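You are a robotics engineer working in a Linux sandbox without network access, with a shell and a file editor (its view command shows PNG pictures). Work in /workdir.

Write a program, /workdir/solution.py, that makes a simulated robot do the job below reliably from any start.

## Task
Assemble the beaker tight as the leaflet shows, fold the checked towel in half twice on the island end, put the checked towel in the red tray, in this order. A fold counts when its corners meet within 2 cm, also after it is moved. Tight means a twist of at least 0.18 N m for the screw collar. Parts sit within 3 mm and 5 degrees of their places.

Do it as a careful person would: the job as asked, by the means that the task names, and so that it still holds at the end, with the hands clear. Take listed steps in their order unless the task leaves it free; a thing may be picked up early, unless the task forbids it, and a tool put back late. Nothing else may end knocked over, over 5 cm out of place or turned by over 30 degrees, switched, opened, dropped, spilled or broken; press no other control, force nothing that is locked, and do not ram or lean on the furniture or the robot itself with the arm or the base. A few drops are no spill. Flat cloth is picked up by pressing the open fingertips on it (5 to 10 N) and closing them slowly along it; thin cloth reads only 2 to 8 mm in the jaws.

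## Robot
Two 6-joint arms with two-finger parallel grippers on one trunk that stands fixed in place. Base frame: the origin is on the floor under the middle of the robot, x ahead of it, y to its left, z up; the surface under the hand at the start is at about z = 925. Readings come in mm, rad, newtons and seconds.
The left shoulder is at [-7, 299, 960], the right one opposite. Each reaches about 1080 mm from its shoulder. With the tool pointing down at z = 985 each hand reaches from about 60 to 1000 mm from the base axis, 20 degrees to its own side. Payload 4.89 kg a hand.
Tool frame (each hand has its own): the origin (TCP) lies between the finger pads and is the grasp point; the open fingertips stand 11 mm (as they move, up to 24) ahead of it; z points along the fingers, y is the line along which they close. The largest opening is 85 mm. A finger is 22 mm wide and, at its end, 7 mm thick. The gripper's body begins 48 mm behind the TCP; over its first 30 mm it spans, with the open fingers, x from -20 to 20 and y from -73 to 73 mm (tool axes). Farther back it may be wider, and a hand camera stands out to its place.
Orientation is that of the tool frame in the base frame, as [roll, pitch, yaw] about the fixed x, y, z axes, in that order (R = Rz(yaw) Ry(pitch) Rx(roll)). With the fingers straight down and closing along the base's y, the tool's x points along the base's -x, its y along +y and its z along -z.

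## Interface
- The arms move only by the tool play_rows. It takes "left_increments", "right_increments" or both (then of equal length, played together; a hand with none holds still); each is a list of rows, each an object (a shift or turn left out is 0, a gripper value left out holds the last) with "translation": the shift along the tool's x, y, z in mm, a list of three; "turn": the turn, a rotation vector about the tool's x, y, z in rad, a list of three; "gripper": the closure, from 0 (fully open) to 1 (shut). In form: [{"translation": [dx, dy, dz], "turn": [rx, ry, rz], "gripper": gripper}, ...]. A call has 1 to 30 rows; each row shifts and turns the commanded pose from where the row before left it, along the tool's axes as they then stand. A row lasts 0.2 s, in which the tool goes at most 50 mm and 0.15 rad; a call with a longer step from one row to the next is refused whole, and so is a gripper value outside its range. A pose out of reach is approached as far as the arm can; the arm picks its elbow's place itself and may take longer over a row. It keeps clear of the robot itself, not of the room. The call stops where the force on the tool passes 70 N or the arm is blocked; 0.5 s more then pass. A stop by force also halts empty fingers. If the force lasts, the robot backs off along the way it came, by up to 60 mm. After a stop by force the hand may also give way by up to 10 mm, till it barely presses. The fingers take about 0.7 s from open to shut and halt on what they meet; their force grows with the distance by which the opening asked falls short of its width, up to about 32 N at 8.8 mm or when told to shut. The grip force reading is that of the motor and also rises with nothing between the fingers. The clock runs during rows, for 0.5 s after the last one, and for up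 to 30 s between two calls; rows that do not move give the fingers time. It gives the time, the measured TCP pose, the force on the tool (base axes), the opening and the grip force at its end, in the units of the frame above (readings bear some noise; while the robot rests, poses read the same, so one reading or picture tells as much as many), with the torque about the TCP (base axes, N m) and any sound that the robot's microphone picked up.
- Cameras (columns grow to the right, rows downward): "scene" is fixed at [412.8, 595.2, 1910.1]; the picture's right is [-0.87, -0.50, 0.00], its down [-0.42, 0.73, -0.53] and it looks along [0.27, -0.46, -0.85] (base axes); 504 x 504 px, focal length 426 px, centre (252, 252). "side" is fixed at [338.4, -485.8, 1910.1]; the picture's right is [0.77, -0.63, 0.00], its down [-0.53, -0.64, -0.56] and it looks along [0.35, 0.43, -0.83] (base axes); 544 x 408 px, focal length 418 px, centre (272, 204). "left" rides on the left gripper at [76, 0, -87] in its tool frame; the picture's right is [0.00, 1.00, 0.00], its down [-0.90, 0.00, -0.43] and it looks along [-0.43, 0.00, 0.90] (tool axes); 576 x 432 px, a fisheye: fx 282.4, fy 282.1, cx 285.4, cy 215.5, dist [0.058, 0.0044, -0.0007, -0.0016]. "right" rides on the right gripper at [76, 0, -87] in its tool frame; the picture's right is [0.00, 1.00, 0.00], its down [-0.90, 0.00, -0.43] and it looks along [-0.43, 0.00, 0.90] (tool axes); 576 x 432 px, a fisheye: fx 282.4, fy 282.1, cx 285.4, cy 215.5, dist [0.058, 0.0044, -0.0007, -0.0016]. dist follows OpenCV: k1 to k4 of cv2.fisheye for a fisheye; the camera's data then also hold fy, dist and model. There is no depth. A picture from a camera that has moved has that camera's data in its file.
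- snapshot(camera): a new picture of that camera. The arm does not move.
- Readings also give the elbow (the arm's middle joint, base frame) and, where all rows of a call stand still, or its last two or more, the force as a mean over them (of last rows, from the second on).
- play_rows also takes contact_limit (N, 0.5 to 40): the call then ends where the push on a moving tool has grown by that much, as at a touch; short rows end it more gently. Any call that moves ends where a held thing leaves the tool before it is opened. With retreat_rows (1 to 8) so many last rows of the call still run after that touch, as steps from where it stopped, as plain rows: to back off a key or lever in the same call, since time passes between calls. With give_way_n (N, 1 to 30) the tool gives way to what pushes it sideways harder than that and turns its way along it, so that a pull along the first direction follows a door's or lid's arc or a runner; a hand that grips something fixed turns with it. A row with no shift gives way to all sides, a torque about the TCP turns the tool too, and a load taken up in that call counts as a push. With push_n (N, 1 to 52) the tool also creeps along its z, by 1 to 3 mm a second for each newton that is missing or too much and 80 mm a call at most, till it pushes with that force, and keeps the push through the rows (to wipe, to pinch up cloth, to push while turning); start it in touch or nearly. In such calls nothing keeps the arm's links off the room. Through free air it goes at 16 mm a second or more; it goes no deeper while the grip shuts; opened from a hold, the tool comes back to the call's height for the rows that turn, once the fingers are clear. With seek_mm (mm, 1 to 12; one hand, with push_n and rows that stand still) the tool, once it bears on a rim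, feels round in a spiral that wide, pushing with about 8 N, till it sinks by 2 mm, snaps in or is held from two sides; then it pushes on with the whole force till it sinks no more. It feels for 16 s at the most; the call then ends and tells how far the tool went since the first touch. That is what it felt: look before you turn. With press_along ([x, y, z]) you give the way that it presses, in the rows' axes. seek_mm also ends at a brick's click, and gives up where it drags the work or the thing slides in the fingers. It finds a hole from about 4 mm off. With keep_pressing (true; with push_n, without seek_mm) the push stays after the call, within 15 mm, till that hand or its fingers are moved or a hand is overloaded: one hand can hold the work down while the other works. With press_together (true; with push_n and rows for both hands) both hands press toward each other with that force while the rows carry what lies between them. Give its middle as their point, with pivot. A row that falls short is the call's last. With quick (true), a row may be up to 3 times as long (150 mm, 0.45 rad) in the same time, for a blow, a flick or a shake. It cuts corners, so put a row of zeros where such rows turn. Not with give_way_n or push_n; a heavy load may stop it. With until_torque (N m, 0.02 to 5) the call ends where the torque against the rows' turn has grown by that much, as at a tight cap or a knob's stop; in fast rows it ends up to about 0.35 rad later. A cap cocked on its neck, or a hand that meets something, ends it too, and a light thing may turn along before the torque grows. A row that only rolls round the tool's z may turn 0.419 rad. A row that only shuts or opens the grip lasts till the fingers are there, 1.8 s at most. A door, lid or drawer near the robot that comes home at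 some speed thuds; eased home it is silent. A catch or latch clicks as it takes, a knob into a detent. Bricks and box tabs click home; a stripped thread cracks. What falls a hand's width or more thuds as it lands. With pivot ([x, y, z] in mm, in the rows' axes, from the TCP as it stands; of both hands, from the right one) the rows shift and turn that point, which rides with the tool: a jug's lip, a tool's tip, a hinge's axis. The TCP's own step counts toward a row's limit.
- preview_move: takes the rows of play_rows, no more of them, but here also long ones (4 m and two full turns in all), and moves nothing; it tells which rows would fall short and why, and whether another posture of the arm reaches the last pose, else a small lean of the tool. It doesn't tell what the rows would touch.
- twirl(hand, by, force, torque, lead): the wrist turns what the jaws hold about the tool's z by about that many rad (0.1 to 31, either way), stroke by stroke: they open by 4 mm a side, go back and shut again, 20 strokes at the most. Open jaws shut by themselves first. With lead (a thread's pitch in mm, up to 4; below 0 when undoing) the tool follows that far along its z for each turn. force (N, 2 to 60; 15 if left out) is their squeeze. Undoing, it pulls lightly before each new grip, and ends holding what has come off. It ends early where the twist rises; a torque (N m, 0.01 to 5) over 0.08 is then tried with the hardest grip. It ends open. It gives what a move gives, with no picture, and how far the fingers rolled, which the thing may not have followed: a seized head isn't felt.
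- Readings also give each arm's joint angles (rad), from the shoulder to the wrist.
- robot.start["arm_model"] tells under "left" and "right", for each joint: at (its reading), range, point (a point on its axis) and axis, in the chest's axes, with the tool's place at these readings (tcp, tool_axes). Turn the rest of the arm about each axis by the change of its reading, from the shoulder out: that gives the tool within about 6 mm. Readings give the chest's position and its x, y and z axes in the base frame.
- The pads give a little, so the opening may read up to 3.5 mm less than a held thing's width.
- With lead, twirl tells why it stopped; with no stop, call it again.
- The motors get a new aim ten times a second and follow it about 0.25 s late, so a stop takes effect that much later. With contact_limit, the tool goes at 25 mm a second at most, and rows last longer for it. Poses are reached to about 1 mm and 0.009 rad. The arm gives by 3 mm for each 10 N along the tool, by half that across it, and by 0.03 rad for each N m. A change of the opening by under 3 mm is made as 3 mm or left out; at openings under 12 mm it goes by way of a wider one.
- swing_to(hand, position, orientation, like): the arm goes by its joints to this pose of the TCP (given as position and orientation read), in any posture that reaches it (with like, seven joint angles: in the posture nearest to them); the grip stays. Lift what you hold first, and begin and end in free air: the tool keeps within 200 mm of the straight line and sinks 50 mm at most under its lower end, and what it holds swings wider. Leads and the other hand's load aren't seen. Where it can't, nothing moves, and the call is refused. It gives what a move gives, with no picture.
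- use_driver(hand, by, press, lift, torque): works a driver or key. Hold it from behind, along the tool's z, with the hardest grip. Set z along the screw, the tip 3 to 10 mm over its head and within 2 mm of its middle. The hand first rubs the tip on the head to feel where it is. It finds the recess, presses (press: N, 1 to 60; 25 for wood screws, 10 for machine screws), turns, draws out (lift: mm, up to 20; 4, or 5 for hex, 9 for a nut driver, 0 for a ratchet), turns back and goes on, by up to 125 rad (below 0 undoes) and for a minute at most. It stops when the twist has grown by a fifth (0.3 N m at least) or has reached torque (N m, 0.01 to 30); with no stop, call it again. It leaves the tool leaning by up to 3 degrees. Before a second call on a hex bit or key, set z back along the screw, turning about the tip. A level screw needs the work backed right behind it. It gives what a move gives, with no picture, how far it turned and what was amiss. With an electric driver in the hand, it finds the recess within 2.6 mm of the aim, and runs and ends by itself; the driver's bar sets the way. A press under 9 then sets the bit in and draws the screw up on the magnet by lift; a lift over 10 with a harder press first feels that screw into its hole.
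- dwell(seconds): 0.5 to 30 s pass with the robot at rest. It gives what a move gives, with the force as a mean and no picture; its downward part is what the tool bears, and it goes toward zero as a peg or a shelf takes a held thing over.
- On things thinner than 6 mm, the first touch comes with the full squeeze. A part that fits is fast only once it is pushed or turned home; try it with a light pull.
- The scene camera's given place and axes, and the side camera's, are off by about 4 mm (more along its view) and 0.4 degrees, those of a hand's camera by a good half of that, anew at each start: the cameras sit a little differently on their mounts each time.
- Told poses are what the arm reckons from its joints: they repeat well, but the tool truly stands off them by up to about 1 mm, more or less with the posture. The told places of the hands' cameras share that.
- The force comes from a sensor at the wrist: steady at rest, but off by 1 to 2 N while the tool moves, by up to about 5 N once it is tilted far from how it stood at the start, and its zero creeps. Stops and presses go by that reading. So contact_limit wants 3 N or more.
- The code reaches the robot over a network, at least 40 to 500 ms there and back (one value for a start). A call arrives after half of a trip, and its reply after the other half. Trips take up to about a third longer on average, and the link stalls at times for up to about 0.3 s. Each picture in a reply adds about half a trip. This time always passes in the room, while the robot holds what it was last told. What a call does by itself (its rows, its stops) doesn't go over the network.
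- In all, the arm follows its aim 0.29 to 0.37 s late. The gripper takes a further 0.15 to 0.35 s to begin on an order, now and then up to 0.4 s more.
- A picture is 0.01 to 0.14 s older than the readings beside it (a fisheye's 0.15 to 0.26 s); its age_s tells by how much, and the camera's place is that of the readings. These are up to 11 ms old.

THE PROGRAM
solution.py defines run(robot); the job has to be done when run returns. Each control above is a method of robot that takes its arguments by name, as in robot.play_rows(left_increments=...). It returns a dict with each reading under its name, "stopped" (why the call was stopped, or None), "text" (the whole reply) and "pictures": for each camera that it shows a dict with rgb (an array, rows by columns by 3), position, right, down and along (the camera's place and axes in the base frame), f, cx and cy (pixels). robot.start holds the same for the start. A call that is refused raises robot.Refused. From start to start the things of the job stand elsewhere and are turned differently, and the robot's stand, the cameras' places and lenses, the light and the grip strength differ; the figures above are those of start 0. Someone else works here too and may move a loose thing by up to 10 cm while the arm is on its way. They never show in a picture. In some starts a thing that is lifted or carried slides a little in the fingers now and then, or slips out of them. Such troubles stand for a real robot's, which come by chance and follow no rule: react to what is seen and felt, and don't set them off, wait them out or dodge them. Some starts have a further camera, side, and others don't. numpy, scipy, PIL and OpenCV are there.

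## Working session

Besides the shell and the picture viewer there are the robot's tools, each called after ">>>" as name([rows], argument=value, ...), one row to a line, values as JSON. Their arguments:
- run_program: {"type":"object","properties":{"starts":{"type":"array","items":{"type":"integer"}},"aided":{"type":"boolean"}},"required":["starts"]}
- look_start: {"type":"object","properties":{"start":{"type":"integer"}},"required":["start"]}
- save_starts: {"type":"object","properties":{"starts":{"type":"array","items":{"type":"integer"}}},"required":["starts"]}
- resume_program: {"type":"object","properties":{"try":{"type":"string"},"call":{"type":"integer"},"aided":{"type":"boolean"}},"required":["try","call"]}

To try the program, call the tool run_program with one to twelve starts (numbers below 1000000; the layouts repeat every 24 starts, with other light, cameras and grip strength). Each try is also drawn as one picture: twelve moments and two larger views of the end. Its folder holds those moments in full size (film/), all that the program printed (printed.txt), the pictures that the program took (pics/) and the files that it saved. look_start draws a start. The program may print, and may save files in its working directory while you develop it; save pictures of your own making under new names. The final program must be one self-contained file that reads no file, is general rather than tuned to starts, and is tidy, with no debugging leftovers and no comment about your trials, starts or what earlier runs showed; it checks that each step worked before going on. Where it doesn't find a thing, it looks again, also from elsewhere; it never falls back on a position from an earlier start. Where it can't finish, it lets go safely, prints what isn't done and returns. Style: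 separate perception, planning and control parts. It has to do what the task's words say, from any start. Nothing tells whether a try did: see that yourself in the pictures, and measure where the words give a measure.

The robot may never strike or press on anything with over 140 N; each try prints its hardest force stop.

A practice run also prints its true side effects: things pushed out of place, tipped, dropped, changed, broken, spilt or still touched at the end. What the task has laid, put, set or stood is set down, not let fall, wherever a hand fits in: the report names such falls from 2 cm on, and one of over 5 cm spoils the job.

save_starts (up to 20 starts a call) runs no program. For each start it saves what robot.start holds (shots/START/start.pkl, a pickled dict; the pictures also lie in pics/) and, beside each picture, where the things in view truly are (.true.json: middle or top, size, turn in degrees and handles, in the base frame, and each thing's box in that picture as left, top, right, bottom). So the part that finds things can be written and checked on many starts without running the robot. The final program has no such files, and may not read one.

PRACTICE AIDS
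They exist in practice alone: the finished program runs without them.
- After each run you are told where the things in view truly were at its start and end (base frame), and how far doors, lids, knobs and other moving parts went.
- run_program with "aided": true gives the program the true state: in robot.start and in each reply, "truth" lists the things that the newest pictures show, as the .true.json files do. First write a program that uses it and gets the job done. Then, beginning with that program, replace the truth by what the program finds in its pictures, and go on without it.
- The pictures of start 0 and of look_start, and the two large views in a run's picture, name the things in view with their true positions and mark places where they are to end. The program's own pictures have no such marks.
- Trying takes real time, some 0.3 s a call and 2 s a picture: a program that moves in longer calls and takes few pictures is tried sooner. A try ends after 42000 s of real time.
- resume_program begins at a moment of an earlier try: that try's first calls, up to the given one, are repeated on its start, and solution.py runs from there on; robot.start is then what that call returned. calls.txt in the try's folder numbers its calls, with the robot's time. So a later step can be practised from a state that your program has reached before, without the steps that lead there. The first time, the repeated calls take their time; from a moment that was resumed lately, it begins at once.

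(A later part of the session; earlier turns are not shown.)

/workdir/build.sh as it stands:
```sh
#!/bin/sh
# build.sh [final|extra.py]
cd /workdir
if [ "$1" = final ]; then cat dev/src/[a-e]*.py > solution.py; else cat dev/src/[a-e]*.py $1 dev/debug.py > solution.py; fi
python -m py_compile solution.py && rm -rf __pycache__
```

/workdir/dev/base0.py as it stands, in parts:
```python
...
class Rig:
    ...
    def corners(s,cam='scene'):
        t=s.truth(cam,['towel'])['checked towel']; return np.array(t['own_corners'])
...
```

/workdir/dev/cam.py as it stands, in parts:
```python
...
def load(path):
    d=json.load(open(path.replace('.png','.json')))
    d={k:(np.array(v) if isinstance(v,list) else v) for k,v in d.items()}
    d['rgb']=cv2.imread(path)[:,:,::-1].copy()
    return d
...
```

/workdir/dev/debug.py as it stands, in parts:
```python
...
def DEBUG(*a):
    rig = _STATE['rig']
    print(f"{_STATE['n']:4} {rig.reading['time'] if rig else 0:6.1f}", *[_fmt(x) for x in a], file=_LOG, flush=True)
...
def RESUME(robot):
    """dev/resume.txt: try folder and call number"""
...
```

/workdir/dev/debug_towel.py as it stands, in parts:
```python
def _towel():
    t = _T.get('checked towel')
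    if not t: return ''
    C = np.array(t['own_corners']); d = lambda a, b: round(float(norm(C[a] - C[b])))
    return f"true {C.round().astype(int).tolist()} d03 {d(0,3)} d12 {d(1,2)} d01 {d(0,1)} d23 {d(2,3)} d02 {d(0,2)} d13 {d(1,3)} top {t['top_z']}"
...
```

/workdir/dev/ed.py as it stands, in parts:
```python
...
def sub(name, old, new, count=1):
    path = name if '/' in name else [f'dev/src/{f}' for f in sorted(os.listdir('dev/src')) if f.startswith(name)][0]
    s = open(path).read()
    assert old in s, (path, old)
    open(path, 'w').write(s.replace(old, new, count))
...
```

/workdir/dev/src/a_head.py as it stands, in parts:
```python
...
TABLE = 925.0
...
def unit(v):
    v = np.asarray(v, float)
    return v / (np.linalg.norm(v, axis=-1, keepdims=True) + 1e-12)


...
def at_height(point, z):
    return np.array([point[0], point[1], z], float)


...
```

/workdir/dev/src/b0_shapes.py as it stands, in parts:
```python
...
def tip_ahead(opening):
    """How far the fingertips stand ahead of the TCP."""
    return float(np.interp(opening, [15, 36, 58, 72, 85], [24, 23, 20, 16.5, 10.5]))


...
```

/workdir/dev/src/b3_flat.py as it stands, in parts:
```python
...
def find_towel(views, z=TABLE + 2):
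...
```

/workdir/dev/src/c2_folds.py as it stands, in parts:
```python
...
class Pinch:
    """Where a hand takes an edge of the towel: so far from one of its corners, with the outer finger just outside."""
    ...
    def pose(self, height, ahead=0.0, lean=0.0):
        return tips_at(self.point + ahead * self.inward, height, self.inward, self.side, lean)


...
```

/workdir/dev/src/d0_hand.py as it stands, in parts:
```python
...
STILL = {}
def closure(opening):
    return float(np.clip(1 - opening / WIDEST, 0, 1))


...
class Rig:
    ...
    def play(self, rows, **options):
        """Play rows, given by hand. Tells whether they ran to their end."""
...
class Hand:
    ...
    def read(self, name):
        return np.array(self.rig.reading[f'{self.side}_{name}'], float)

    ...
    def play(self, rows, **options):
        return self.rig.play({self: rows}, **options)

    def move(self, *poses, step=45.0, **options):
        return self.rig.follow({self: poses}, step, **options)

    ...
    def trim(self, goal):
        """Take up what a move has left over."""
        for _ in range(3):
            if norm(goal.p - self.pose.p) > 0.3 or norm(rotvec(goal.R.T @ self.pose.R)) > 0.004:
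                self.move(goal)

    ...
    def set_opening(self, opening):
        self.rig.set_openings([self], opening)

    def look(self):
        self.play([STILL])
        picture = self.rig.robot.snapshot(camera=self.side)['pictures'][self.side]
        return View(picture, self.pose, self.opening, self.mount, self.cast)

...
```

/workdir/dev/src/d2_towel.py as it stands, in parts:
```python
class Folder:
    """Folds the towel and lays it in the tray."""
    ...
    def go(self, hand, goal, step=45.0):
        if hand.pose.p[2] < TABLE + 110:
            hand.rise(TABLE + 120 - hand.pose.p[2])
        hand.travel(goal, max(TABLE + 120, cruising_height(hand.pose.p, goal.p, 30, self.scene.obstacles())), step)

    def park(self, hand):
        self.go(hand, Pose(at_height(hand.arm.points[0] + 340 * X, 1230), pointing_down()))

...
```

```bash
cd /workdir && cat dev/src/c0_arm.py dev/src/c1_grips.py dev/debug.py dev/debug_towel.py dev/xt.py dev/xr.py dev/ed.py dev/pics.py
```

```text
# ======================================================================================================
# Planning
# ======================================================================================================

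class ArmModel:
    """The joints of one arm, to tell beforehand where its tool can go."""

    def __init__(self, start, side):
        model = start['arm_model'][side]
        self.used = norm(np.array(model['axis'])) > 0.5
        chest = Pose(np.array(start['chest position'], float), np.array(start['chest axes'], float).T)
        self.axes = unit(np.array(model['axis'])[self.used] @ chest.R.T)
        self.points = chest(np.array(model['point'])[self.used])
        self.rest = np.array(model['at'])[self.used]
        self.low, self.high = np.array(model['range'])[self.used].T
        self.tool = Pose(chest(model['tcp']), Rotation.from_euler('xyz', start[side + '_orientation']).as_matrix())

    def forward(self, joints):
        """The tool's pose, and each joint's point and axis."""
        frame, points, axes = Pose(np.zeros(3)), [], []
        for point, axis, angle in zip(self.points, self.axes, joints - self.rest):
            points.append(frame(point))
            axes.append(frame.R @ axis)
            R = turned(axis * angle)
            frame = frame @ Pose(point - R @ point, R)
        return frame @ self.tool, np.array(points), np.array(axes)

    def solve(self, pose, spare=0.2):
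        """Joint angles for a pose in the arm's usual posture, or None where they'd come near a limit."""
        joints = self.rest.copy()
        for _ in range(40):
            tool, points, axes = self.forward(joints)
            joints[-1] += axes[-1] @ tool.axis * np.arctan2(tool.R[:, 1] @ pose.R[:, 0] - tool.R[:, 0] @ pose.R[:, 1],
                                                            tool.R[:, 0] @ pose.R[:, 0] + tool.R[:, 1] @ pose.R[:, 1])
            joints[-1] = (joints[-1] + np.pi) % (2 * np.pi) - np.pi
            tool, points, axes = self.forward(joints)
            error = np.r_[pose.p - tool.p, 300 * rotvec(pose.R @ tool.R.T)]
            if norm(error) < 0.3:
                inside = np.all(joints > self.low + spare) and np.all(joints < self.high - spare)
                return joints if inside else None
            slopes = np.vstack([np.cross(axes, tool.p - points).T, 300 * axes.T])
            step = np.linalg.solve(slopes.T @ slopes + 25 * np.eye(6), slopes.T @ error)
            joints[:-1] = np.clip(joints + step / max(1, 2.5 * np.abs(step).max()), self.low, self.high)[:-1]
            joints[-1] += step[-1]
        return None

    def reaches(self, *poses):
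        return all(self.solve(pose) is not None for pose in poses)


class Scene:
    """What is known of the things on the island."""

    def __init__(self):
        self.poses = {}
        self.fitted = []
        self.board = self.tray = None
        self.clutter = np.zeros((0, 3))

    def note(self, shape, pose):
        """Note where a shape is. A standing cup has the height of its floor, and takes its parts along."""
        if shape is CUP:
            for floor in (TABLE, BOARD_TOP):
                if pose.axis[2] > 0.999 and abs(pose.p[2] - CUP.height - floor) < 5:
                    pose = Pose(at_height(pose.p, floor + CUP.height))
            for part in self.fitted:
                self.poses[part] = self.poses[part].shifted(pose.p - self.poses[CUP].p)
        self.poses[shape] = pose

    def others(self, *shapes):
        return [(shape, pose) for shape, pose in self.poses.items() if shape not in shapes]

    def hiding(self, shape):
        """The known things that may hide a shape: not those of the beaker, where it lies on top of that."""
        on_top = shape is not CUP and {shape, CUP} <= set(self.poses) and norm(self.poses[shape].p - self.poses[CUP].p) < 60
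        return self.others(shape, *([CUP] + self.fitted) * bool(on_top))

    def obstacles(self, *ignored):
        points = [pose(shape.points * [share, share, 1]) for shape, pose in self.others(*ignored)
                  for share in ((1, 0.5) if shape.round else (1,))]
        return np.vstack([self.clutter, *points])

    def floor(self, points):
        return np.where(self.board.outside(points) < 5, BOARD_TOP, TABLE + 1)

    def free_spot(self, wish, room, *ignored):
        """The place on the bare island nearest to the wished one that has so much room around it."""
        spots, obstacles = grid(at_height(wish, TABLE), 120, 15), self.obstacles(*ignored)[:, :2]
        spots = spots[spots[:, 0] > wish[0] - 20]
        gaps = np.minimum(norm(spots[:, None, :2] - obstacles).min(axis=1), self.board.outside(spots) + 30)
        return spots[np.argmin(norm(spots - wish) + 10 * np.maximum(room - gaps, 0))]


@dataclass
class Grip:
    """A way to hold a shape: the tool's pose in the shape's frame as it closes, and once the pads have righted it."""
    tool: Pose
    held: Pose
    width: float
    opening: float
    cost: float


def pads_at(point, approach, closing, width):
    """The tool pose that has the point between the pads, 8 mm behind their tips."""
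    return Pose(point + (8 - tip_ahead(width)) * approach, np.c_[np.cross(closing, approach), closing, approach])


ROUND_GRIPS = {CUP: (55.8, 48), SPOUT: (14.5, 16), COLLAR: (58, 17.5), COVER: (56, 30)}


def round_grips(shape):
    width, deepest = ROUND_GRIPS[shape]
    for turn in np.linspace(-np.pi, np.pi, 24, endpoint=False):
        for pitch in (0, -0.22, 0.22, -0.45, 0.45):
            for less in (0, 3):
                depth = deepest - less - 8 * np.cos(pitch) - 9 * abs(np.sin(pitch))
                tool = pads_at(-depth * Z, turned(pitch * heading(turn)) @ -Z, heading(turn), width)
                for spare in (22, 12):
                    yield Grip(tool, tool, width, width + spare, 3 * abs(pitch) + 0.2 * less + 0.4 * (spare < 20))


def handle_grips():
    """The ring by the bend of a handle; the pads turn the handle into their own plane."""
    for side in (-1, 1):
        bend = Pose(np.array([side * 50, 0, -4.5]))
        for closing in (Y, -Y):
            for pitch in (0, 0.25, 0.5):
                for depth in (17, 12, 7):
                    approach = turned(side * pitch * Y) @ -Z
                    held = pads_at(bend.p - depth * Z, approach, closing, 9)
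                    camera_outside = held.R[0, 0] * side > 0
                    for skew in (0, -0.2, 0.2, -0.4, 0.4):
                        tool = bend @ Pose(np.zeros(3), turned(skew * X)) @ bend.inverse() @ held
                        yield Grip(tool, held, 9, 24 + 30 * abs(skew),
                                   1.5 * pitch + 0.08 * (17 - depth) + 2 * abs(skew) + 0.5 * camera_outside)


def band_grips():
    """The ring by the flat faces of its band: good enough to move it, though not to fit it."""
    for turn in np.radians([50, 70, 90, 110, 130, -50, -70, -90, -110, -130]):
        point = 27 * heading(turn) - 4.25 * Z
        for closing in (Z, -Z):
            for pitch in (0, -0.35, 0.35):
                held = pads_at(point, -heading(turn + pitch), closing, 8.5)
                yield Grip(held, held, 8.5, 28, abs(pitch) + abs(np.cos(turn)))


def grips_for(shape):
    return list(handle_grips() if shape is RING else round_grips(shape))


def backed_off(tool, distance):
    return tool.shifted(-distance * tool.axis)


def clearance(tool, opening, obstacles):
    """The gap between the gripper, with its camera, and the nearest of the points."""
    local = tool.inverse()(obstacles[norm(obstacles - tool.p) < 170])
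    gap, tip = opening / 2, tip_ahead(opening)
    local[:, 1] = np.abs(local[:, 1])
    blocks = [([-11, gap, -30], [11, gap + 7, tip + 2]), ([-8, gap, -30], [8, gap + 13, tip - 7]),
              ([-16, gap - 1, -40], [16, gap + 18, tip - 39]), ([-20, 0, -160], [20, 0.4 * gap + 52, -44]),
              ([-42, 0, -160], [100, 42, -62])]
    return min(norm(np.maximum(np.maximum(low - local, local - high), 0)).min(initial=99)
               for low, high in np.array(blocks))


def height_over_floor(tool, grip, scene):
    points = tool(np.vstack(gripper_pieces(grip.opening) + gripper_pieces(grip.width)))
    return (points[:, 2] - scene.floor(points)).min()


def rated_grips(shape, pose, grips, scene):
    """The grips that touch nothing else, best first, each with its tool pose."""
    obstacles, rated = scene.obstacles(shape), []
    for grip in grips:
        tool = pose @ grip.tool
        lean = angle_between(tool.axis, -Z)
        if lean < 1.1 and height_over_floor(tool, grip, scene) > 0.8:
            gap = min(clearance(backed_off(tool, back), grip.opening, obstacles) for back in (0, 25))
            if gap > 1.5:
                crowded = (max(0, 14 - gap) / 7) ** 2
                rated.append((grip.cost + 0.7 * lean + crowded + 0.15 * (1 + tool.R[0, 0]), grip, tool))
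    return [(grip, tool) for _, grip, tool in sorted(rated, key=lambda entry: entry[0])]


def choose_grip(shape, pose, grips, scene, arm):
    for grip, tool in rated_grips(shape, pose, grips, scene):
        if arm.reaches(tool, backed_off(tool, 70), tool.shifted(70 * Z)):
            return grip
    return None


def resting(shape, R, spot):
    """The pose in which a shape so turned rests with its middle over a spot."""
    return Pose(spot - at_height(R @ shape.middle, (shape.points @ R[2]).min()), R)


def handier_pose(pose, held, spot, scene, arm):
    """Where to lay the ring, as it lies now but turned, so that it can then be taken by a handle."""
    for turn in sorted(np.linspace(-np.pi, np.pi, 16, endpoint=False), key=abs):
        new = resting(RING, turned(turn * Z) @ pose.R, spot)
        tool = new @ held.inverse()
        if arm.reaches(tool, tool.shifted(90 * Z)) and choose_grip(RING, new, grips_for(RING), scene, arm):
            return new
    return None


def upright_turns(shape, held, tool):
    """Upright orientations for a held shape, those first that need the least turning of the tool."""
    if shape is RING:
        options = [turned(turn * Z) for turn in (0, np.pi, 0.5, -0.5, np.pi - 0.5, np.pi + 0.5)]
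        return sorted(options, key=lambda R: (abs(R[0, 1]) > 0.1, (R @ held.R.T)[0, 0]))
    upright = turn_onto((tool @ held).axis, Z) @ tool.R @ held.R
    options = [turned(turn * Z) @ upright for turn in np.linspace(-np.pi, np.pi, 16, endpoint=False)]
    return sorted(options, key=lambda R: (R @ held.R.T)[0, 0])


def hooking(seat, mouth, low):
    """Poses that bring a part in slantwise: its low side passes the rim, draws the cup into line, and it is righted.

    mouth is the radius (below 0 for a plug), how deep that edge lies under the part's top, and how far it goes in.
    """
    radius, depth, entry = mouth
    edge = seat.p + (entry - depth) * Z + abs(radius) * low
    slant = Pose(edge, turned(0.15 * np.cross(Z, low))) @ Pose(-edge) @ seat.shifted(entry * Z)
    out = np.sign(radius) * low
    return (slant.shifted(3.5 * out + 3 * Z), slant.shifted(3.5 * out - 5 * Z),
            slant.shifted(-1.2 * out), seat.shifted(entry * Z - 1.2 * out))


def cruising_height(start, goal, hang, obstacles):
    """The TCP's height that takes what hangs so far below it over everything between two places."""
    way = (goal - start)[:2]
    offsets = obstacles[:, :2] - start[:2]
    aside = norm(offsets - np.outer(np.clip(offsets @ way / (way @ way + 1e-9), 0, 1), way))
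    return obstacles[aside < 105, 2].max(initial=BOARD_TOP) + 18 + hang


def looking_at(target, yaw, distance, mount, arm, pitch=0.0, above=0.07):
    """A tool pose within reach from which the camera has the target by that angle above the picture's middle."""
    sight = mount.R @ unit([0, -np.tan(above), 1])
    for share, more in [(1, 0), (1, 0.15), (0.7, 0.3), (0.4, 0.45), (0, 0.6)]:
        R = pointing_down(share * yaw, pitch + more)
        tool = Pose(target - R @ (distance * sight + mount.p), R)
        if arm.reaches(tool, tool.shifted(20 * Z)):
            return tool
    raise Trouble('a place that has to be looked at is out of reach')



# ---- development hooks (not part of the final program)
import pickle, time, traceback, functools, os
np.set_printoptions(precision=1, suppress=True, linewidth=200)
_LOG = open('log.txt', 'w'); _T = {}; _STATE = {'n': 0, 'rig': None, 'scene': None}; _CHECK = {}
_NAMES = {'cup': 'beaker cup', 'handle ring': 'handle ring', 'spout': 'spout', 'screw collar': 'screw collar', 'cover': 'spout cover'}
def _fmt(a):
    if isinstance(a, (float, np.floating)): return f'{a:.2f}'
    if isinstance(a, Pose): return f'{a.p} tilt {np.degrees(angle_between(a.axis, Z)):.0f}'
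    if isinstance(a, Shape): return a.name
    if isinstance(a, Cloth): return f'{a.corners[:, :2].round().astype(int).tolist()} size {a.size} fill {a.fill:.2f} stray {a.stray:.0f} whole {a.whole}'
    if isinstance(a, Quad): return f'{a.corners[:, :2].round().astype(int).tolist()}'
    if isinstance(a, (tuple, list)): return '(' + ', '.join(_fmt(x) for x in a[:6]) + ')'
    if isinstance(a, Hand): return a.side
    if isinstance(a, (View, Grip)): return type(a).__name__
    return str(a)[:160]
def DEBUG(*a):
    rig = _STATE['rig']
    print(f"{_STATE['n']:4} {rig.reading['time'] if rig else 0:6.1f}", *[_fmt(x) for x in a], file=_LOG, flush=True)
def _err(shape, pose):
    t = _T.get(_NAMES.get(shape.name))
    if not t or pose is None: return ''
    return f"err {pose([0, 0, -27 if shape is RING else -shape.height / 2]) - t['centre']} truetilt {t['tilt']}"
class _Spy:
    def __init__(s, robot): s.robot, s.start, s.Refused = robot, robot.start, robot.Refused
    def __getattr__(s, name):
        def call(**k):
            r = getattr(s.robot, name)(**k); _STATE['n'] += 1
            if name == 'snapshot':
                for t in r.get('truth') or []: _T[t['name']] = t
            else:
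                heard = [l for l in r['text'].splitlines() if l.startswith('heard')]
                stop = r['stopped'] if r['stopped'] and 'as much as was asked' not in r['stopped'] else ''
                if heard or stop: DEBUG('  !!', stop[:90], *heard)
                if k.get('push_n', 0) > 30 and not k['right_increments'][0] == {}: DEBUG('    twist', r['right_moment'][2], 'z', r['right_position'][2])
            return r
        return call
def _wrap(cls, name, after=None):
    f = getattr(cls, name, None)
    if f is None: return
    @functools.wraps(f)
    def g(s, *a, **k):
        try: r = f(s, *a, **k)
        except Trouble as e:
            if not getattr(e, 'told', 0): DEBUG('TROUBLE in', name, e); e.told = 1
            raise
        if after: after(s, r, *a, **k)
        else: DEBUG(name, *a, '->', r)
        return r
    setattr(cls, name, g)
_SHAPES = {s.name: s for s in (CUP, RING, SPOUT, COLLAR, COVER, POST)}
def _plain(a):
    if isinstance(a, Shape): return ('@Shape', a.name)
    if isinstance(a, (Pose, Quad)): return ('@obj', type(a).__name__, _plain(vars(a)))
    if isinstance(a, dict): return ('@dict', [(_plain(k), _plain(v)) for k, v in a.items()])
    if isinstance(a, list): return [_plain(x) for x in a]
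    return a
def _back(a):
    if isinstance(a, tuple) and a and isinstance(a[0], str):
        if a[0] == '@Shape': return _SHAPES[a[1]]
        if a[0] == '@obj': return globals()[a[1]](**_back(a[2]))
        if a[0] == '@dict': return {_back(k): _back(v) for k, v in a[1]}
    return [_back(x) for x in a] if isinstance(a, list) else a
def CHECK(tag):
    rig = _STATE['rig']
    _CHECK[_STATE['n']] = _plain(dict(scene=vars(_STATE['scene']), start={k: v for k, v in _STATE['start'].items() if k not in ('pictures', 'truth')},
                                      hands={h.side: [h.mount, h.cast] for h in (rig.left, rig.right)}))
    pickle.dump(_CHECK, open('check.pkl', 'wb')); DEBUG('== CHECK', tag)
def RESUME(robot):
    """dev/resume.txt: try folder and call number"""
    folder, n = open('/workdir/dev/resume.txt').read().split()
    checks = pickle.load(open(f'/workdir/runs/{folder}/check.pkl', 'rb'))
    state = _back(checks[max(k for k in checks if k <= int(n))])
    now, robot.start = robot.start, state['start']
    rig, scene = Rig(robot), Scene()
    rig.reading = now; _STATE['n'] = int(n); vars(scene).update(state['scene'])
    for h in (rig.left, rig.right): h.mount, h.cast = state['hands'][h.side]
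    return rig, scene
def _hook(cls, key):
    init = cls.__init__
    def g(s, *a):
        init(s, *a); _STATE[key] = s
        if key == 'rig': _STATE['start'] = a[0].start
    cls.__init__ = g
_hook(Rig, 'rig'); _hook(Scene, 'scene')
_VIEWS = []
def _looked(s, v):
    v.n = _STATE['n']
    _VIEWS.append(dict(n=v.n, side=s.side, tool=(v.tool.p, v.tool.R), opening=s.opening, mount=None if s.mount is None else (s.mount.p, s.mount.R), cast=s.cast, truth=dict(_T)))
_wrap(Hand, 'look', _looked)
_wrap(Finder, 'search', lambda s, r, *a, **k: DEBUG('  search', s.shape, *r, _err(s.shape, r[0])))
_wrap(Finder, 'follow', lambda s, r, *a, **k: DEBUG('  follow', s.shape, *r, _err(s.shape, r[0])))
_wrap(Finder, 'support', lambda s, r, p: DEBUG('  support', s.shape, r, _err(s.shape, p)))
_wrap(Finder, 'refine_held', lambda s, r, p, tool, *a, **k: DEBUG('  held', s.shape, r[1], 'moved', tool.R.T @ (r[0](s.shape.middle) - p(s.shape.middle)), np.degrees(tool.R.T @ rotvec(r[0].R @ p.R.T)), _err(s.shape, r[0])))
_settled = Finder.settled
def _settled_log(s, pose):
    import sys
    r = _settled(s, pose)
    if sys._getframe(1).f_code.co_name == 'fit': DEBUG('  sits', s.shape, r[1], 'off', r[0].p - pose.p, 'tilt', np.degrees(angle_between(r[0].axis, Z)), _err(s.shape, r[0]))
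    return r
Finder.settled = _settled_log
_wrap(Handler, 'take', lambda s, r, shape, *a, **k: DEBUG('take', shape, 'opening', s.hand.opening, 'lean', np.degrees(angle_between(s.hand.pose.axis, -Z))))
_wrap(Handler, 'lower_onto', lambda s, r, *a, **k: DEBUG('  lowered', r))
for _n in ('survey', 'stand_cup_aside', 'fit', 'tighten', 'close_cover'):
    _wrap(Assembler, _n, lambda s, r, *a, _n=_n: CHECK(_n + ' ' + ' '.join(map(_fmt, a))))
if 'Folder' in globals(): exec(open('/workdir/dev/debug_towel.py').read())
_run = run
def run(robot):
    t0 = time.time()
    try: _run(_Spy(robot))
    except Exception: DEBUG('CRASH'); traceback.print_exc(file=_LOG); print(traceback.format_exc().splitlines()[-1])
    DEBUG('end; real s', time.time() - t0)
    pickle.dump(_VIEWS, open('views.pkl', 'wb'))
def _towel():
    t = _T.get('checked towel')
    if not t: return ''
    C = np.array(t['own_corners']); d = lambda a, b: round(float(norm(C[a] - C[b])))
    return f"true {C.round().astype(int).tolist()} d03 {d(0,3)} d12 {d(1,2)} d01 {d(0,1)} d23 {d(2,3)} d02 {d(0,2)} d13 {d(1,3)} top {t['top_z']}"
_wrap(Folder, 'survey', lambda s, r, *a, **k: (DEBUG('survey', r), DEBUG('   ', _towel()), CHECK('towel')))
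_wrap(Folder, 'pinch', lambda s, r, p, *a, **k: DEBUG('pinch', *[x for h in p for x in (h, h.opening, tips_of(h.pose)[:2])]))
_wrap(Folder, 'carry', lambda s, r, p, *a, **k: DEBUG('  carry', *[x for h in p for x in (h.opening, h.pose(24 * Z) - TABLE * Z)]))
_find_corner = find_corner
def find_corner(views, corner, *a):
    r = _find_corner(views, corner, *a)
    t = _T.get('checked towel'); near = ''
    if t and r is not None:
        C = np.array(t['own_corners']); near = (r - C[norm(C - r).argmin()])
    DEBUG('  corner', corner[:2], '->', None if r is None else r[:2], 'err', near); return r
_find_tray = find_tray
def find_tray(*a):
    r = _find_tray(*a); t = _T.get('red tray')
    DEBUG('  tray', r and r.size, 'err', r and t and (r.centre - t['centre'])[:2]); return r

def run(robot):
    """towel only: the parts stay on the board"""
    rig, scene = Rig(robot), Scene()
    rig.left.calibrate(Pose(np.array([430.0, 330, 1230]), pointing_down(0, 0.15)))
    rig.right.calibrate(Pose(np.array([470.0, -330, 1230]), pointing_down(0, 0.15)))
    job = Assembler(rig.right, scene)
    job.survey()
    persist(job.stand_cup_aside)
    Folder(rig, scene).finish()
    DEBUG(_towel())

def run(robot):
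    rig, scene = RESUME(robot)
    Folder(rig, scene).finish()
    DEBUG(_towel())
import os; os.chdir('/workdir')
def sub(name, old, new, count=1):
    path = name if '/' in name else [f'dev/src/{f}' for f in sorted(os.listdir('dev/src')) if f.startswith(name)][0]
    s = open(path).read()
    assert old in s, (path, old)
    open(path, 'w').write(s.replace(old, new, count))
def between(name, first, after, new):
    """replace from the text first up to (not including) the text after (None: the end)"""
    path = name if '/' in name else [f'dev/src/{f}' for f in sorted(os.listdir('dev/src')) if f.startswith(name)][0]
    s = open(path).read()
    a = s.index(first); b = len(s) if after is None else s.index(after, a + 1)
    open(path, 'w').write(s[:a] + new + s[b:])
"""pics.py run out cols scale n1 n2 ... : montage of the looks taken at these call numbers"""
import sys, glob, pickle
sys.path[:0]=['/workdir']
from montage import montage
def looks(run):
    V=pickle.load(open(f'/workdir/runs/{run}/views.pkl','rb')); F=sorted(glob.glob(f'/workdir/runs/{run}/pics/*_left.png')+glob.glob(f'/workdir/runs/{run}/pics/*_right.png'), key=lambda f:int(f.split('/')[-1].split('_')[0]))
    F=F[len(F)-len(V):]
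    return {v['n']:(v,f) for v,f in zip(V,F)}
if __name__=='__main__':
    L=looks(sys.argv[1]); ns=[int(a) for a in sys.argv[5:]]
    if not ns: print([(n,v['side'][0]) for n,(v,f) in L.items()]); sys.exit()
    montage([L[n][1] for n in ns],sys.argv[2],int(sys.argv[3]),float(sys.argv[4]),[str(n) for n in ns])
```

```bash
cd /workdir && ls runs | tail -20 && for s in 0 2 4; do echo == $s; grep -v "search\|follow\|support\|held\|lowered" runs/026_start$s/log.txt | tail -32 | cut -c1-260; done
```

```text
017_start9
018_start0
019_start0
020_start1
020_start12
020_start2
020_start7
021_start1
022_start1
023_start1
024_start1
025_start1
026_start0
026_start10
026_start2
026_start3
026_start4
026_start5
026_start6
026_start9
== 0
  69  123.8 pinch right 2.70 [ 570.1 -127.9] left 3.30 [570.3 250.5]
  70  125.6   carry 2.70 [ 558.5 -131.4   24.7] 2.70 [558.3 254.2  23.9]
  71  130.9   carry 2.70 [ 338.7 -129.5   21.2] 2.70 [338.9 256.7  23.1]
  72  135.1   carry 2.70 [ 465.6 -131.2  113.2] 2.70 [465.9 255.2 113.3]
  76  137.1   corner [ 593.6 -149.8] -> [ 598.6 -148.3] err [ 1.6 -1.3  1. ]
  76  137.1   corner [594.3 272. ] -> [596.5 271.9] err [-1.5  1.9  1. ]
  77  141.9   carry 2.70 [ 561.2 -130.1    9.1] 2.70 [555.4 255.1   8.6]
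  86  158.9   tray [290.6 222.1] err [-4.5 -8.9]
  86  158.9 survey [[450, -149], [599, -147], [594, 271], [447, 271]] size [148.2 419.4] fill 0.99 stray 0 whole True
  86  158.9     true [[594, 270, 932], [598, -142, 938], [598, -146, 926], [597, 271, 926]] d03 7 d12 13 d01 412 d23 417 d02 416 d13 413 top 938.0
  86  158.9 == CHECK towel
  92  171.0   corner [ 599.1 -147.1] -> [ 604.4 -145.2] err [6.4 0.8 1. ]
  95  182.6 pinch left 7.50 [ 535.7 -125.9]
  96  184.6   carry 7.50 [ 534.6 -135.9   37.3]
  97  186.3   carry 7.50 [ 535.8 -175.5   33.4]
  98  191.6   carry 7.50 [533.   12.1 168.6]
 100  192.5   corner [601.8 201.3] -> [597.9 205.9] err [-0.1  1.9  1. ]
 101  198.7   carry 7.50 [530.2 164.5  12. ]
 110  213.6   tray None err None
 110  213.6 survey [[449, -7], [597, -5], [592, 205], [449, 205]] size [145.5 211. ] fill 0.97 stray 0 whole True
 110  213.6     true [[596, 204, 928], [593, 206, 929], [590, 202, 936], [598, 205, 926]] d03 3 d12 9 d01 4 d23 13 d02 10 d13 6 top 945.0
 110  213.6 == CHECK towel
 116  225.0   corner [591.9 205.2] -> [598.6 207.4] err [0.6 2.4 1. ]
 119  232.2 pinch left 5.70 [537.6 183.2]
 120  234.1   carry 3.30 [534.4 185.   35.4]
 121  239.5   carry 3.30 [537.6  43.5 234.9]
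 124  247.2   tray [294.  209.8] err [ 4.6 -0. ]
 127  249.8   tray [294.  209.6] err [ 4.6 -0.1]
 129  259.4   carry 3.30 [570.8 399.2  20.3]
 137  271.6 final [[556, 312], [744, 291], [751, 449], [539, 457]] size [200.7 151.8] fill 1.00 stray 8 whole True [[494, 280], [787, 297], [775, 506], [482, 489]]
 137  271.6 true [[563, 455, 930], [542, 458, 930], [544, 456, 932], [710, 412, 931]] d03 153 d12 3 d01 21 d23 172 d02 19 d13 174 top 955.0
 137  271.6 end; real s 607.06
== 2
  70  127.2 pinch right 2.70 [538.7 -62.3] left 2.30 [553.2 302.6]
  71  129.0   carry 2.70 [528.2 -65.5  27.5] 2.30 [542.8 307.1  27.6]
  72  133.8   carry 2.70 [340.4 -59.7  22.1] 2.30 [352.5 313.4  22.4]
  73  138.1   carry 2.70 [466.6 -65.  113.1] 2.30 [480.7 309.7 113.9]
  77  140.3   corner [593.  -86.2] -> [601.9 -86.7] err [2.9 0.3 1. ]
  77  140.3   corner [608.5 322.9] -> [612.3 329.3] err [ 1.3 -0.7  1. ]
  78  145.2   carry 2.70 [568.2 -67.    7.8] 2.30 [572.  311.4   7.4]
  87  162.7   tray [297.3 212.7] err [-1.5 -4.3]
  87  162.7 survey [[457, -80], [605, -80], [612, 336], [466, 336]] size [146.8 415.6] fill 0.99 stray 0 whole True
  87  162.7     true [[611, 328, 941], [607, -78, 931], [602, -82, 926], [613, 329, 926]] d03 15 d12 8 d01 406 d23 411 d02 410 d13 407 top 941.0
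  87  162.7 == CHECK towel
  93  175.8   corner [604.8 -79.7] -> [610.8 -81.7] err [ 3.8 -3.7 -4. ]
  96  189.0 pinch left 6.70 [543.  -61.3]
  97  191.0   carry 6.30 [541.7 -70.8  36. ]
  98  193.1   carry 6.30 [ 542.2 -111.7   34.1]
  99  198.5   carry 6.30 [542.1  72.9 165.9]
 101  199.5   corner [610.8 260.8] -> [610.8 271.8] err [-0.2  6.8  1. ]
 102  205.9   carry 6.30 [542.5 238.6  13.9]
 111  221.5   tray None err None
 111  221.5 survey [[460, 71], [612, 69], [607, 282], [463, 278]] size [147.9 210.3] fill 0.97 stray 0 whole True
 111  221.5     true [[608, 269, 931], [606, 281, 932], [601, 277, 938], [611, 265, 926]] d03 7 d12 9 d01 12 d23 20 d02 13 d13 18 top 944.0
 111  221.5 == CHECK towel
 117  233.3   corner [606.5 282.1] -> [609.3 282.2] err [ 3.3  1.2 -5. ]
 120  242.4 pinch left 6.70 [546.1 259.3]
 121  244.4   carry 3.10 [544.8 259.6  36.1]
 122  249.8   carry 3.10 [546.8 120.6 235.8]
 125  257.5   tray [294.  210.1] err [ 3.  -0.6]
 128  260.4   tray [294.  209.8] err [ 3.1 -0.2]
 130  270.1   carry 3.10 [612.2 449.5  20.6]
 138  282.6 final [[571, 377], [784, 329], [785, 488], [589, 514]] size [208.  148.7] fill 0.99 stray 2 whole True [[523, 339], [817, 325], [827, 535], [533, 549]]
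 138  282.6 true [[607, 510, 930], [588, 513, 930], [589, 512, 935], [754, 421, 931]] d03 172 d12 5 d01 19 d23 188 d02 19 d13 190 top 956.0
 138  282.6 end; real s 637.28
== 4
  86  182.0 pinch right 2.70 [ 594.5 -111.2] left 10.80 [620.6 265.6]
  87  184.0   carry 2.70 [ 582.6 -114.    24. ] 10.80 [609.  269.3  24. ]
  88  189.1   carry 2.70 [ 402.9 -101.8   21.9] 10.80 [430.8 281.9  21.9]
  89  193.5   carry 2.70 [ 528.2 -110.1  111.5] 10.80 [554.8 274.2 111.4]
  93  196.5   corner [ 652.5 -137.1] -> [ 660.6 -140.6] err [0.6 0.4 1. ]
  93  196.5   corner [681.9 282.9] -> [692.2 278.9] err [-1.8  2.9  1. ]
  94  202.0   carry 2.70 [ 626.4 -120.7    8.6] 10.80 [658.2 262.6   8.3]
 103  221.2   tray [287.7 214.1] err [-6.8 -3.6]
 103  221.2 survey [[513, -128], [661, -139], [686, 276], [544, 286]] size [144.6 415.4] fill 0.99 stray 0 whole True
 103  221.2     true [[695, 275, 928], [662, -136, 940], [662, -141, 926], [694, 275, 926]] d03 2 d12 15 d01 412 d23 417 d02 417 d13 412 top 940.0
 103  221.2 == CHECK towel
 109  235.0   corner [ 660.6 -139.2] -> [ 669.1 -140.8] err [7.1 0.2 1. ]
 112  249.9 pinch left 6.00 [ 603.9 -115.4]
 113  252.1   carry 6.00 [ 601.8 -126.1   35.6]
 114  254.1   carry 6.00 [ 600.3 -165.8   33.7]
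 115  259.8   carry 6.00 [613.   20.2 165. ]
 117  261.0   corner [693.7 200.7] -> [689.7 209. ] err [-0.3  1.   1. ]
 118  267.9   carry 6.00 [619.2 177.   12.6]
 127  285.0   tray None err None
 127  285.0 survey [[526, 14], [673, 4], [679, 215], [538, 222]] size [144.2 209.5] fill 0.97 stray 0 whole True
 127  285.0     true [[691, 210, 928], [684, 217, 928], [681, 212, 940], [690, 210, 926]] d03 2 d12 13 d01 10 d23 17 d02 16 d13 9 top 943.0
 127  285.0 == CHECK towel
 133  298.2   corner [678.6 215.3] -> [689.9 215.3] err [-0.1  5.3  1. ]
 136  308.3 pinch left 6.90 [627.6 195.6]
 137  310.5   carry 3.60 [625.9 195.1  36.2]
 138  316.1   carry 3.60 [619.1  56.8 234. ]
 141  324.2   tray [294.  209.3] err [ 1.9 -3.3]
 144  327.9   tray [294.  208.7] err [ 2.2 -3.7]
 146  338.4   carry 3.60 [650.1 416.3  20.8]
 154  352.6 final [[605, 336], [809, 297], [840, 448], [629, 485]] size [211.  152.7] fill 0.99 stray 0 whole True [[551, 314], [842, 272], [872, 478], [581, 521]]
 154  352.6 true [[642, 481, 931], [627, 476, 931], [629, 476, 940], [644, 482, 930]] d03 2 d12 9 d01 16 d23 19 d02 17 d13 18 top 950.0
 154  352.6 end; real s 686.65
```

```bash
cd /workdir && python dev/pics.py 026_start0 v/a.png 3 1; python dev/pics.py 026_start2 v/a.png 3 1; ls runs/026_start0 runs/026_start0/film; cat montage.py; python - <<'E'
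import json
t=json.load(open('/workdir/shots/0/pics/000_scene.true.json'))
for x in (t if isinstance(t,list) else t.get('things',t)):
    if 'towel' in str(x)[:200] or 'tray' in str(x)[:200]: print(x)
E
```

```text
[(4, 'l'), (8, 'r'), (11, 'r'), (14, 'r'), (17, 'r'), (20, 'r'), (23, 'r'), (28, 'r'), (36, 'r'), (39, 'r'), (48, 'r'), (51, 'l'), (54, 'r'), (57, 'l'), (64, 'r'), (66, 'l'), (74, 'r'), (76, 'l'), (83, 'r'), (86, 'l'), (92, 'l'), (100, 'l'), (107, 'r'), (110, 'l'), (116, 'l'), (124, 'l'), (127, 'l'), (135, 'l'), (137, 'l')]
[(4, 'l'), (8, 'r'), (11, 'r'), (14, 'r'), (17, 'r'), (20, 'r'), (24, 'r'), (29, 'r'), (37, 'r'), (40, 'r'), (49, 'r'), (52, 'l'), (55, 'r'), (58, 'l'), (65, 'r'), (67, 'l'), (75, 'r'), (77, 'l'), (84, 'r'), (87, 'l'), (93, 'l'), (101, 'l'), (108, 'r'), (111, 'l'), (117, 'l'), (125, 'l'), (128, 'l'), (136, 'l'), (138, 'l')]
runs/026_start0:
calls.txt
check.pkl
film
film.png
log.txt
pics
printed.txt
solution.py
views.pkl

runs/026_start0/film:
00_0s.png
01_20s.png
02_36s.png
03_53s.png
04_71s.png
05_91s.png
06_103s.png
07_142s.png
08_173s.png
09_205s.png
10_231s.png
11_272s.png
import sys, cv2, numpy as np
def montage(files, out, cols=3, scale=1.0, labels=None):
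    ims=[cv2.imread(f) if isinstance(f,str) else f for f in files]
    ims=[cv2.resize(i,None,fx=scale,fy=scale,interpolation=cv2.INTER_CUBIC if scale>1 else cv2.INTER_AREA) for i in ims]
    h=max(i.shape[0] for i in ims); w=max(i.shape[1] for i in ims)
    rows=(len(ims)+cols-1)//cols
    M=np.zeros((rows*h,cols*w,3),np.uint8)
    for k,i in enumerate(ims):
        r,c=divmod(k,cols)
        M[r*h:r*h+i.shape[0],c*w:c*w+i.shape[1]]=i
        lab = labels[k] if labels else (files[k][-28:] if isinstance(files[k],str) else str(k))
        cv2.putText(M,lab,(c*w+4,r*h+14),cv2.FONT_HERSHEY_SIMPLEX,0.45,(0,255,255),1,cv2.LINE_AA)
    cv2.imwrite(out,M)
if __name__=='__main__':
    montage(sys.argv[4:],sys.argv[1],int(sys.argv[2]),float(sys.argv[3]))
{'name': 'checked towel', 'centre': [700.0, 63.0, 926.0], 'corners': [[551.0, 267.0, 926.0], [550.0, -144.0, 926.0], [850.0, -144.0, 926.0], [848.0, 267.0, 926.0]], 'top_z': 939.0, 'own_corners': [[551.0, 267.0, 926.0], [550.0, -144.0, 926.0], [850.0, -144.0, 926.0], [848.0, 267.0, 926.0]], 'lies_open': 1.0, 'box': [170, 184, 341, 345]}
{'name': 'tray', 'top': [630.0, 393.0, 929.0], 'size': [202.0, 282.0], 'yaw': -87.0}
```

```bash
cd /workdir && python dev/pics.py 026_start0 v/a.png 3 1 107 110 116 124 135 137
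```

```text
(no output)
```

View /workdir/v/a.png

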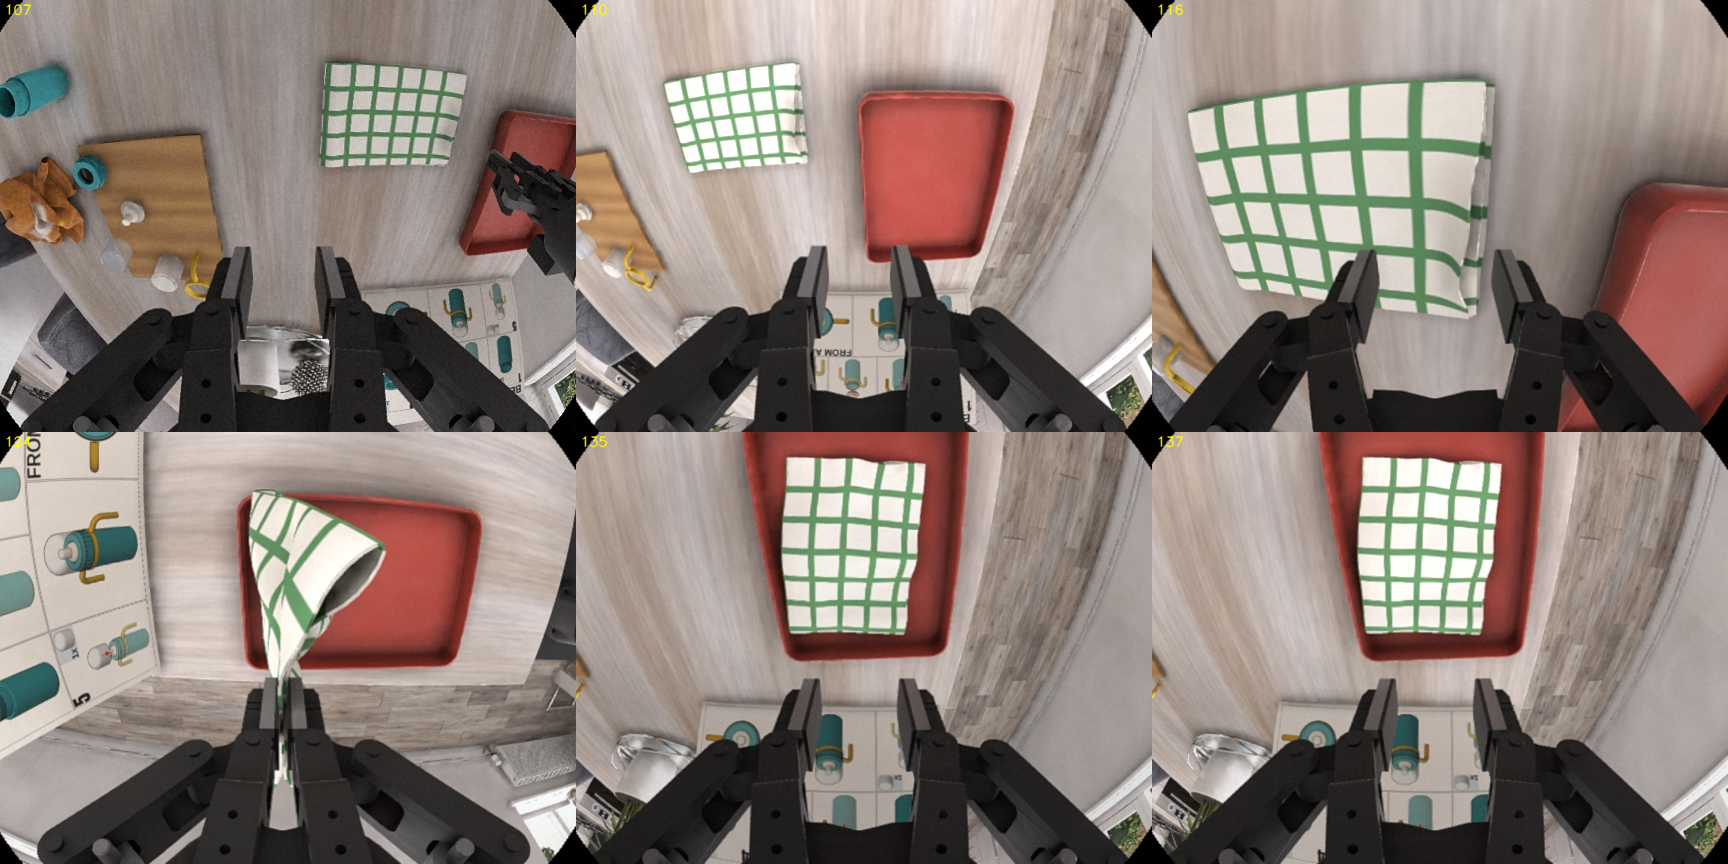

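View /workdir/runs/026_start4/film.png

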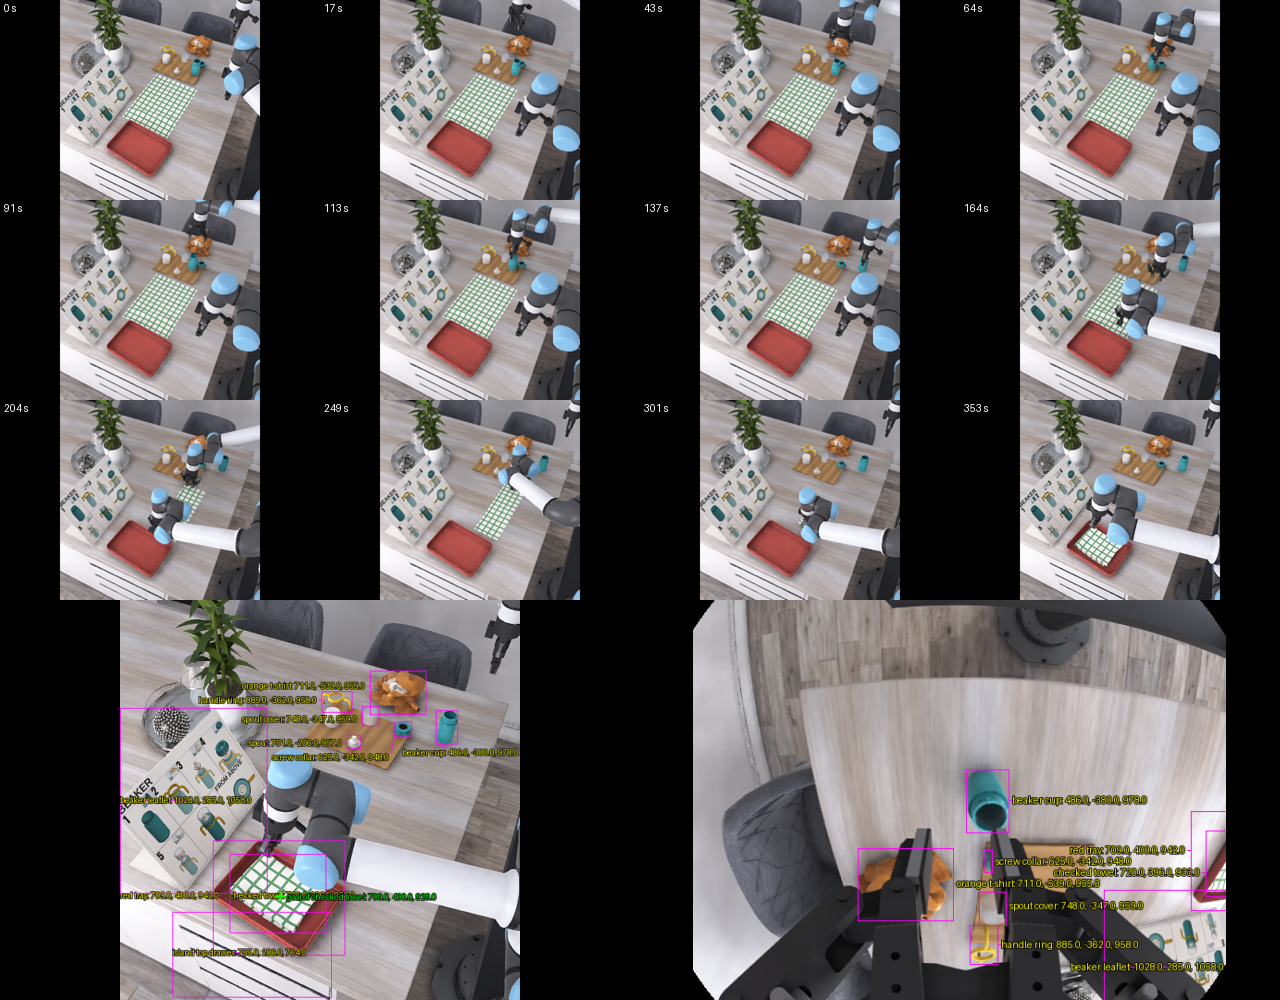

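```bash
cd /workdir && cat > dev/x3.py <<'E'

def run(robot):
    """pinch trials on the twice folded towel; pops one line of dev/queue.txt"""
    import fcntl
    with open('/workdir/dev/queue.txt', 'r+') as f:
        fcntl.flock(f, fcntl.LOCK_EX)
        lines = f.read().splitlines(); line = lines[0]
        f.seek(0); f.truncate(); f.write('\n'.join(lines[1:]) + '\n')
    folder, n, spec = line.split(None, 2)
    P = eval('dict(' + spec + ')')
    rig, scene = RESUME(robot, folder, n)
    DEBUG(line)
    job, hand = Folder(rig, scene), rig.left
    hand.look()
    C = np.array(_T['checked towel']['own_corners']); DEBUG(_towel())
    views = [hand.look()]
    towel = find_towel(views); DEBUG(towel)
    job.park(rig.right)
    fw, lf = towel.forward, towel.leftward
    corner = at_height(C.mean(0), TABLE); corner += fw * ((C - corner) @ fw).max() + lf * ((C - corner) @ lf).max()
    kind = P.get('kind', 'end')
    if kind == 'end': pinch = Pinch(corner, -lf, -1, P['inset'], -1, P['w'], P['lean'], P['out'])
    if kind == 'far': pinch = Pinch(corner, -fw, 1, P['inset'], -1, P['w'], P['lean'], P['out'])
    if kind == 'c1': pinch = Pinch(towel.corners[3], fw, -1, P['inset'], 1, P['w'], P['lean'], P['out'])
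    if kind == 'c2': pinch = Pinch(towel.corners[1], lf, 1, P['inset'], 1, P['w'], P['lean'], P['out'])
    if kind == 'diag':
        d = unit(-fw - lf); inward = unit(fw - lf)
        pinch = Pinch(corner + P['inset'] * d - P['w'] / 2 * inward, inward, 1, 0, -1, P['w'], P['lean'], 0)
    if kind == 'tip':
        d = unit(-fw - lf)
        pinch = Pinch(corner, d, 1, 0, -1, P['w'], P['lean'], P['out'])
    hand.set_opening(pinch.opening)
    job.go(hand, pinch.pose(60, lean=pinch.lean))
    hand.move(pinch.pose(25, lean=pinch.lean), step=10)
    hand.trim(pinch.pose(22, lean=pinch.lean))
    low = 8 - tip_ahead(0) + tip_ahead(pinch.opening)
    hand.move(pinch.pose(low, lean=pinch.lean), step=8)
    push = P.get('push', 8)
    hand.play([STILL] * 6, push_n=push)
    tips = lambda: [round(float(hand.pose(np.array([0, s * hand.opening / 2, tip_ahead(hand.opening)]))[2] - TABLE), 1) for s in (-1, 1)]
    DEBUG('pressed', tips(), hand.read('ft_force'), hand.read('moment') * 1000)
    hand.look()
    stages = P.get('stages', 1)
    shares = np.linspace(closure(pinch.opening), 1, P.get('rows', 12) + 1)[1:]
    for part in np.array_split(shares, stages):
        hand.play([{'gripper': s} for s in part] + [STILL] * 2, push_n=push)
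        DEBUG('closing', hand.opening, tips(), hand.read('ft_force'))
        if stages > 1: hand.look()
    hand.set_opening(0)
    DEBUG('shut', hand.opening, tips(), hand.read('ft_force')); hand.look(); DEBUG(_towel())
    hand.move(pinch.pose(60, 10), step=8); hand.look(); DEBUG('lift', hand.opening, _towel())
    hand.move(pinch.pose(130, 60), pinch.pose(200, 110), pinch.pose(260, 120), step=12); hand.look(); DEBUG('hang', hand.opening, _towel())
    print(spec, hand.opening, (np.array(_T['checked towel']['own_corners'])[:, 2] - TABLE).round())
E
python - <<'E'
exec(open('/workdir/dev/ed.py').read())
sub('dev/debug.py', "def RESUME(robot):", "def RESUME(robot, folder=None, n=None):")
sub('dev/debug.py', "    folder, n = open('/workdir/dev/resume.txt').read().split()", "    if folder is None: folder, n = open('/workdir/dev/resume.txt').read().split()")
E
cat > dev/queue.txt <<'E'
026_start0 110 inset=25,w=80,lean=0.06,out=4,push=10,stages=3
026_start0 110 inset=25,w=66,lean=0,out=-10,push=8
026_start0 110 kind='diag',inset=30,w=80,lean=0,push=8
E
./build.sh dev/x3.py; grep -n "def tip_ahead" -A4 dev/src/*.py
```

```text
dev/src/b0_shapes.py:11:def tip_ahead(opening):
dev/src/b0_shapes.py-12-    """How far the fingertips stand ahead of the TCP."""
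dev/src/b0_shapes.py-13-    return float(np.interp(opening, [15, 36, 58, 72, 85], [24, 23, 20, 16.5, 10.5]))
dev/src/b0_shapes.py-14-
dev/src/b0_shapes.py-15-
```

>>> resume_program(try="026_start0", call=110, aided=true)

```text
start 0: the program ran to its end; ended at 259 s after 33 calls; force stops 0; side effects: du towel is still touched; picture: runs/027_start0/film.png
truly, at the start (base frame, mm): beaker cup middle [552.0, -256.0, 990.0], turned 13.0 degrees; handle ring middle [827.0, -219.0, 958.0], turned -179.0 degrees; spout middle [670.0, -317.0, 957.0], turned 119.0 degrees; screw collar middle [589.0, -374.0, 948.0], turned -77.0 degrees; spout cover middle [766.0, -387.0, 959.0], turned -73.0 degrees; checked towel middle [700.0, 63.0, 926.0], its own corners [[551.0, 267.0, 926.0], [550.0, -144.0, 926.0], [850.0, -144.0, 926.0], [848.0, 267.0, 926.0]], 100% lying open; island end top [640.0, -62.0, 925.0], turned -90.0 degrees; tray top [630.0, 393.0, 929.0], turned -87.0 degrees
truly, at the end (base frame, mm): beaker cup middle [436.0, -402.0, 978.0], turned 13.0 degrees; handle ring middle [827.0, -219.0, 958.0], turned -179.0 degrees; spout middle [670.0, -317.0, 957.0], turned 119.0 degrees; screw collar middle [589.0, -374.0, 948.0], turned -77.0 degrees; spout cover middle [766.0, -387.0, 959.0], turned -73.0 degrees; checked towel middle [537.0, 47.0, 1133.0], its own corners [[592.0, 51.0, 1188.0], [588.0, 52.0, 1190.0], [585.0, 53.0, 1204.0], [586.0, 58.0, 1173.0]], 8% lying open; island end top [640.0, -62.0, 925.0], turned -90.0 degrees; tray top [630.0, 393.0, 929.0], turned -87.0 degrees; orange t-shirt middle [661.0, -539.0, 955.0], its own corners (two of the hem, then the upper outer ends) [[629.0, -550.0, 934.0],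 [655.0, -557.0, 926.0], [719.0, -625.0, 926.0], [634.0, -439.0, 927.0]], the middle of its top edge [705.0, -522.0, 927.0], 21% lying open; red tray middle [630.0, 393.0, 942.0], turned -87.0 degrees
inset=25,w=80,lean=0.06,out=4,push=10,stages=3 7.5 [263. 265. 279. 248.]
```

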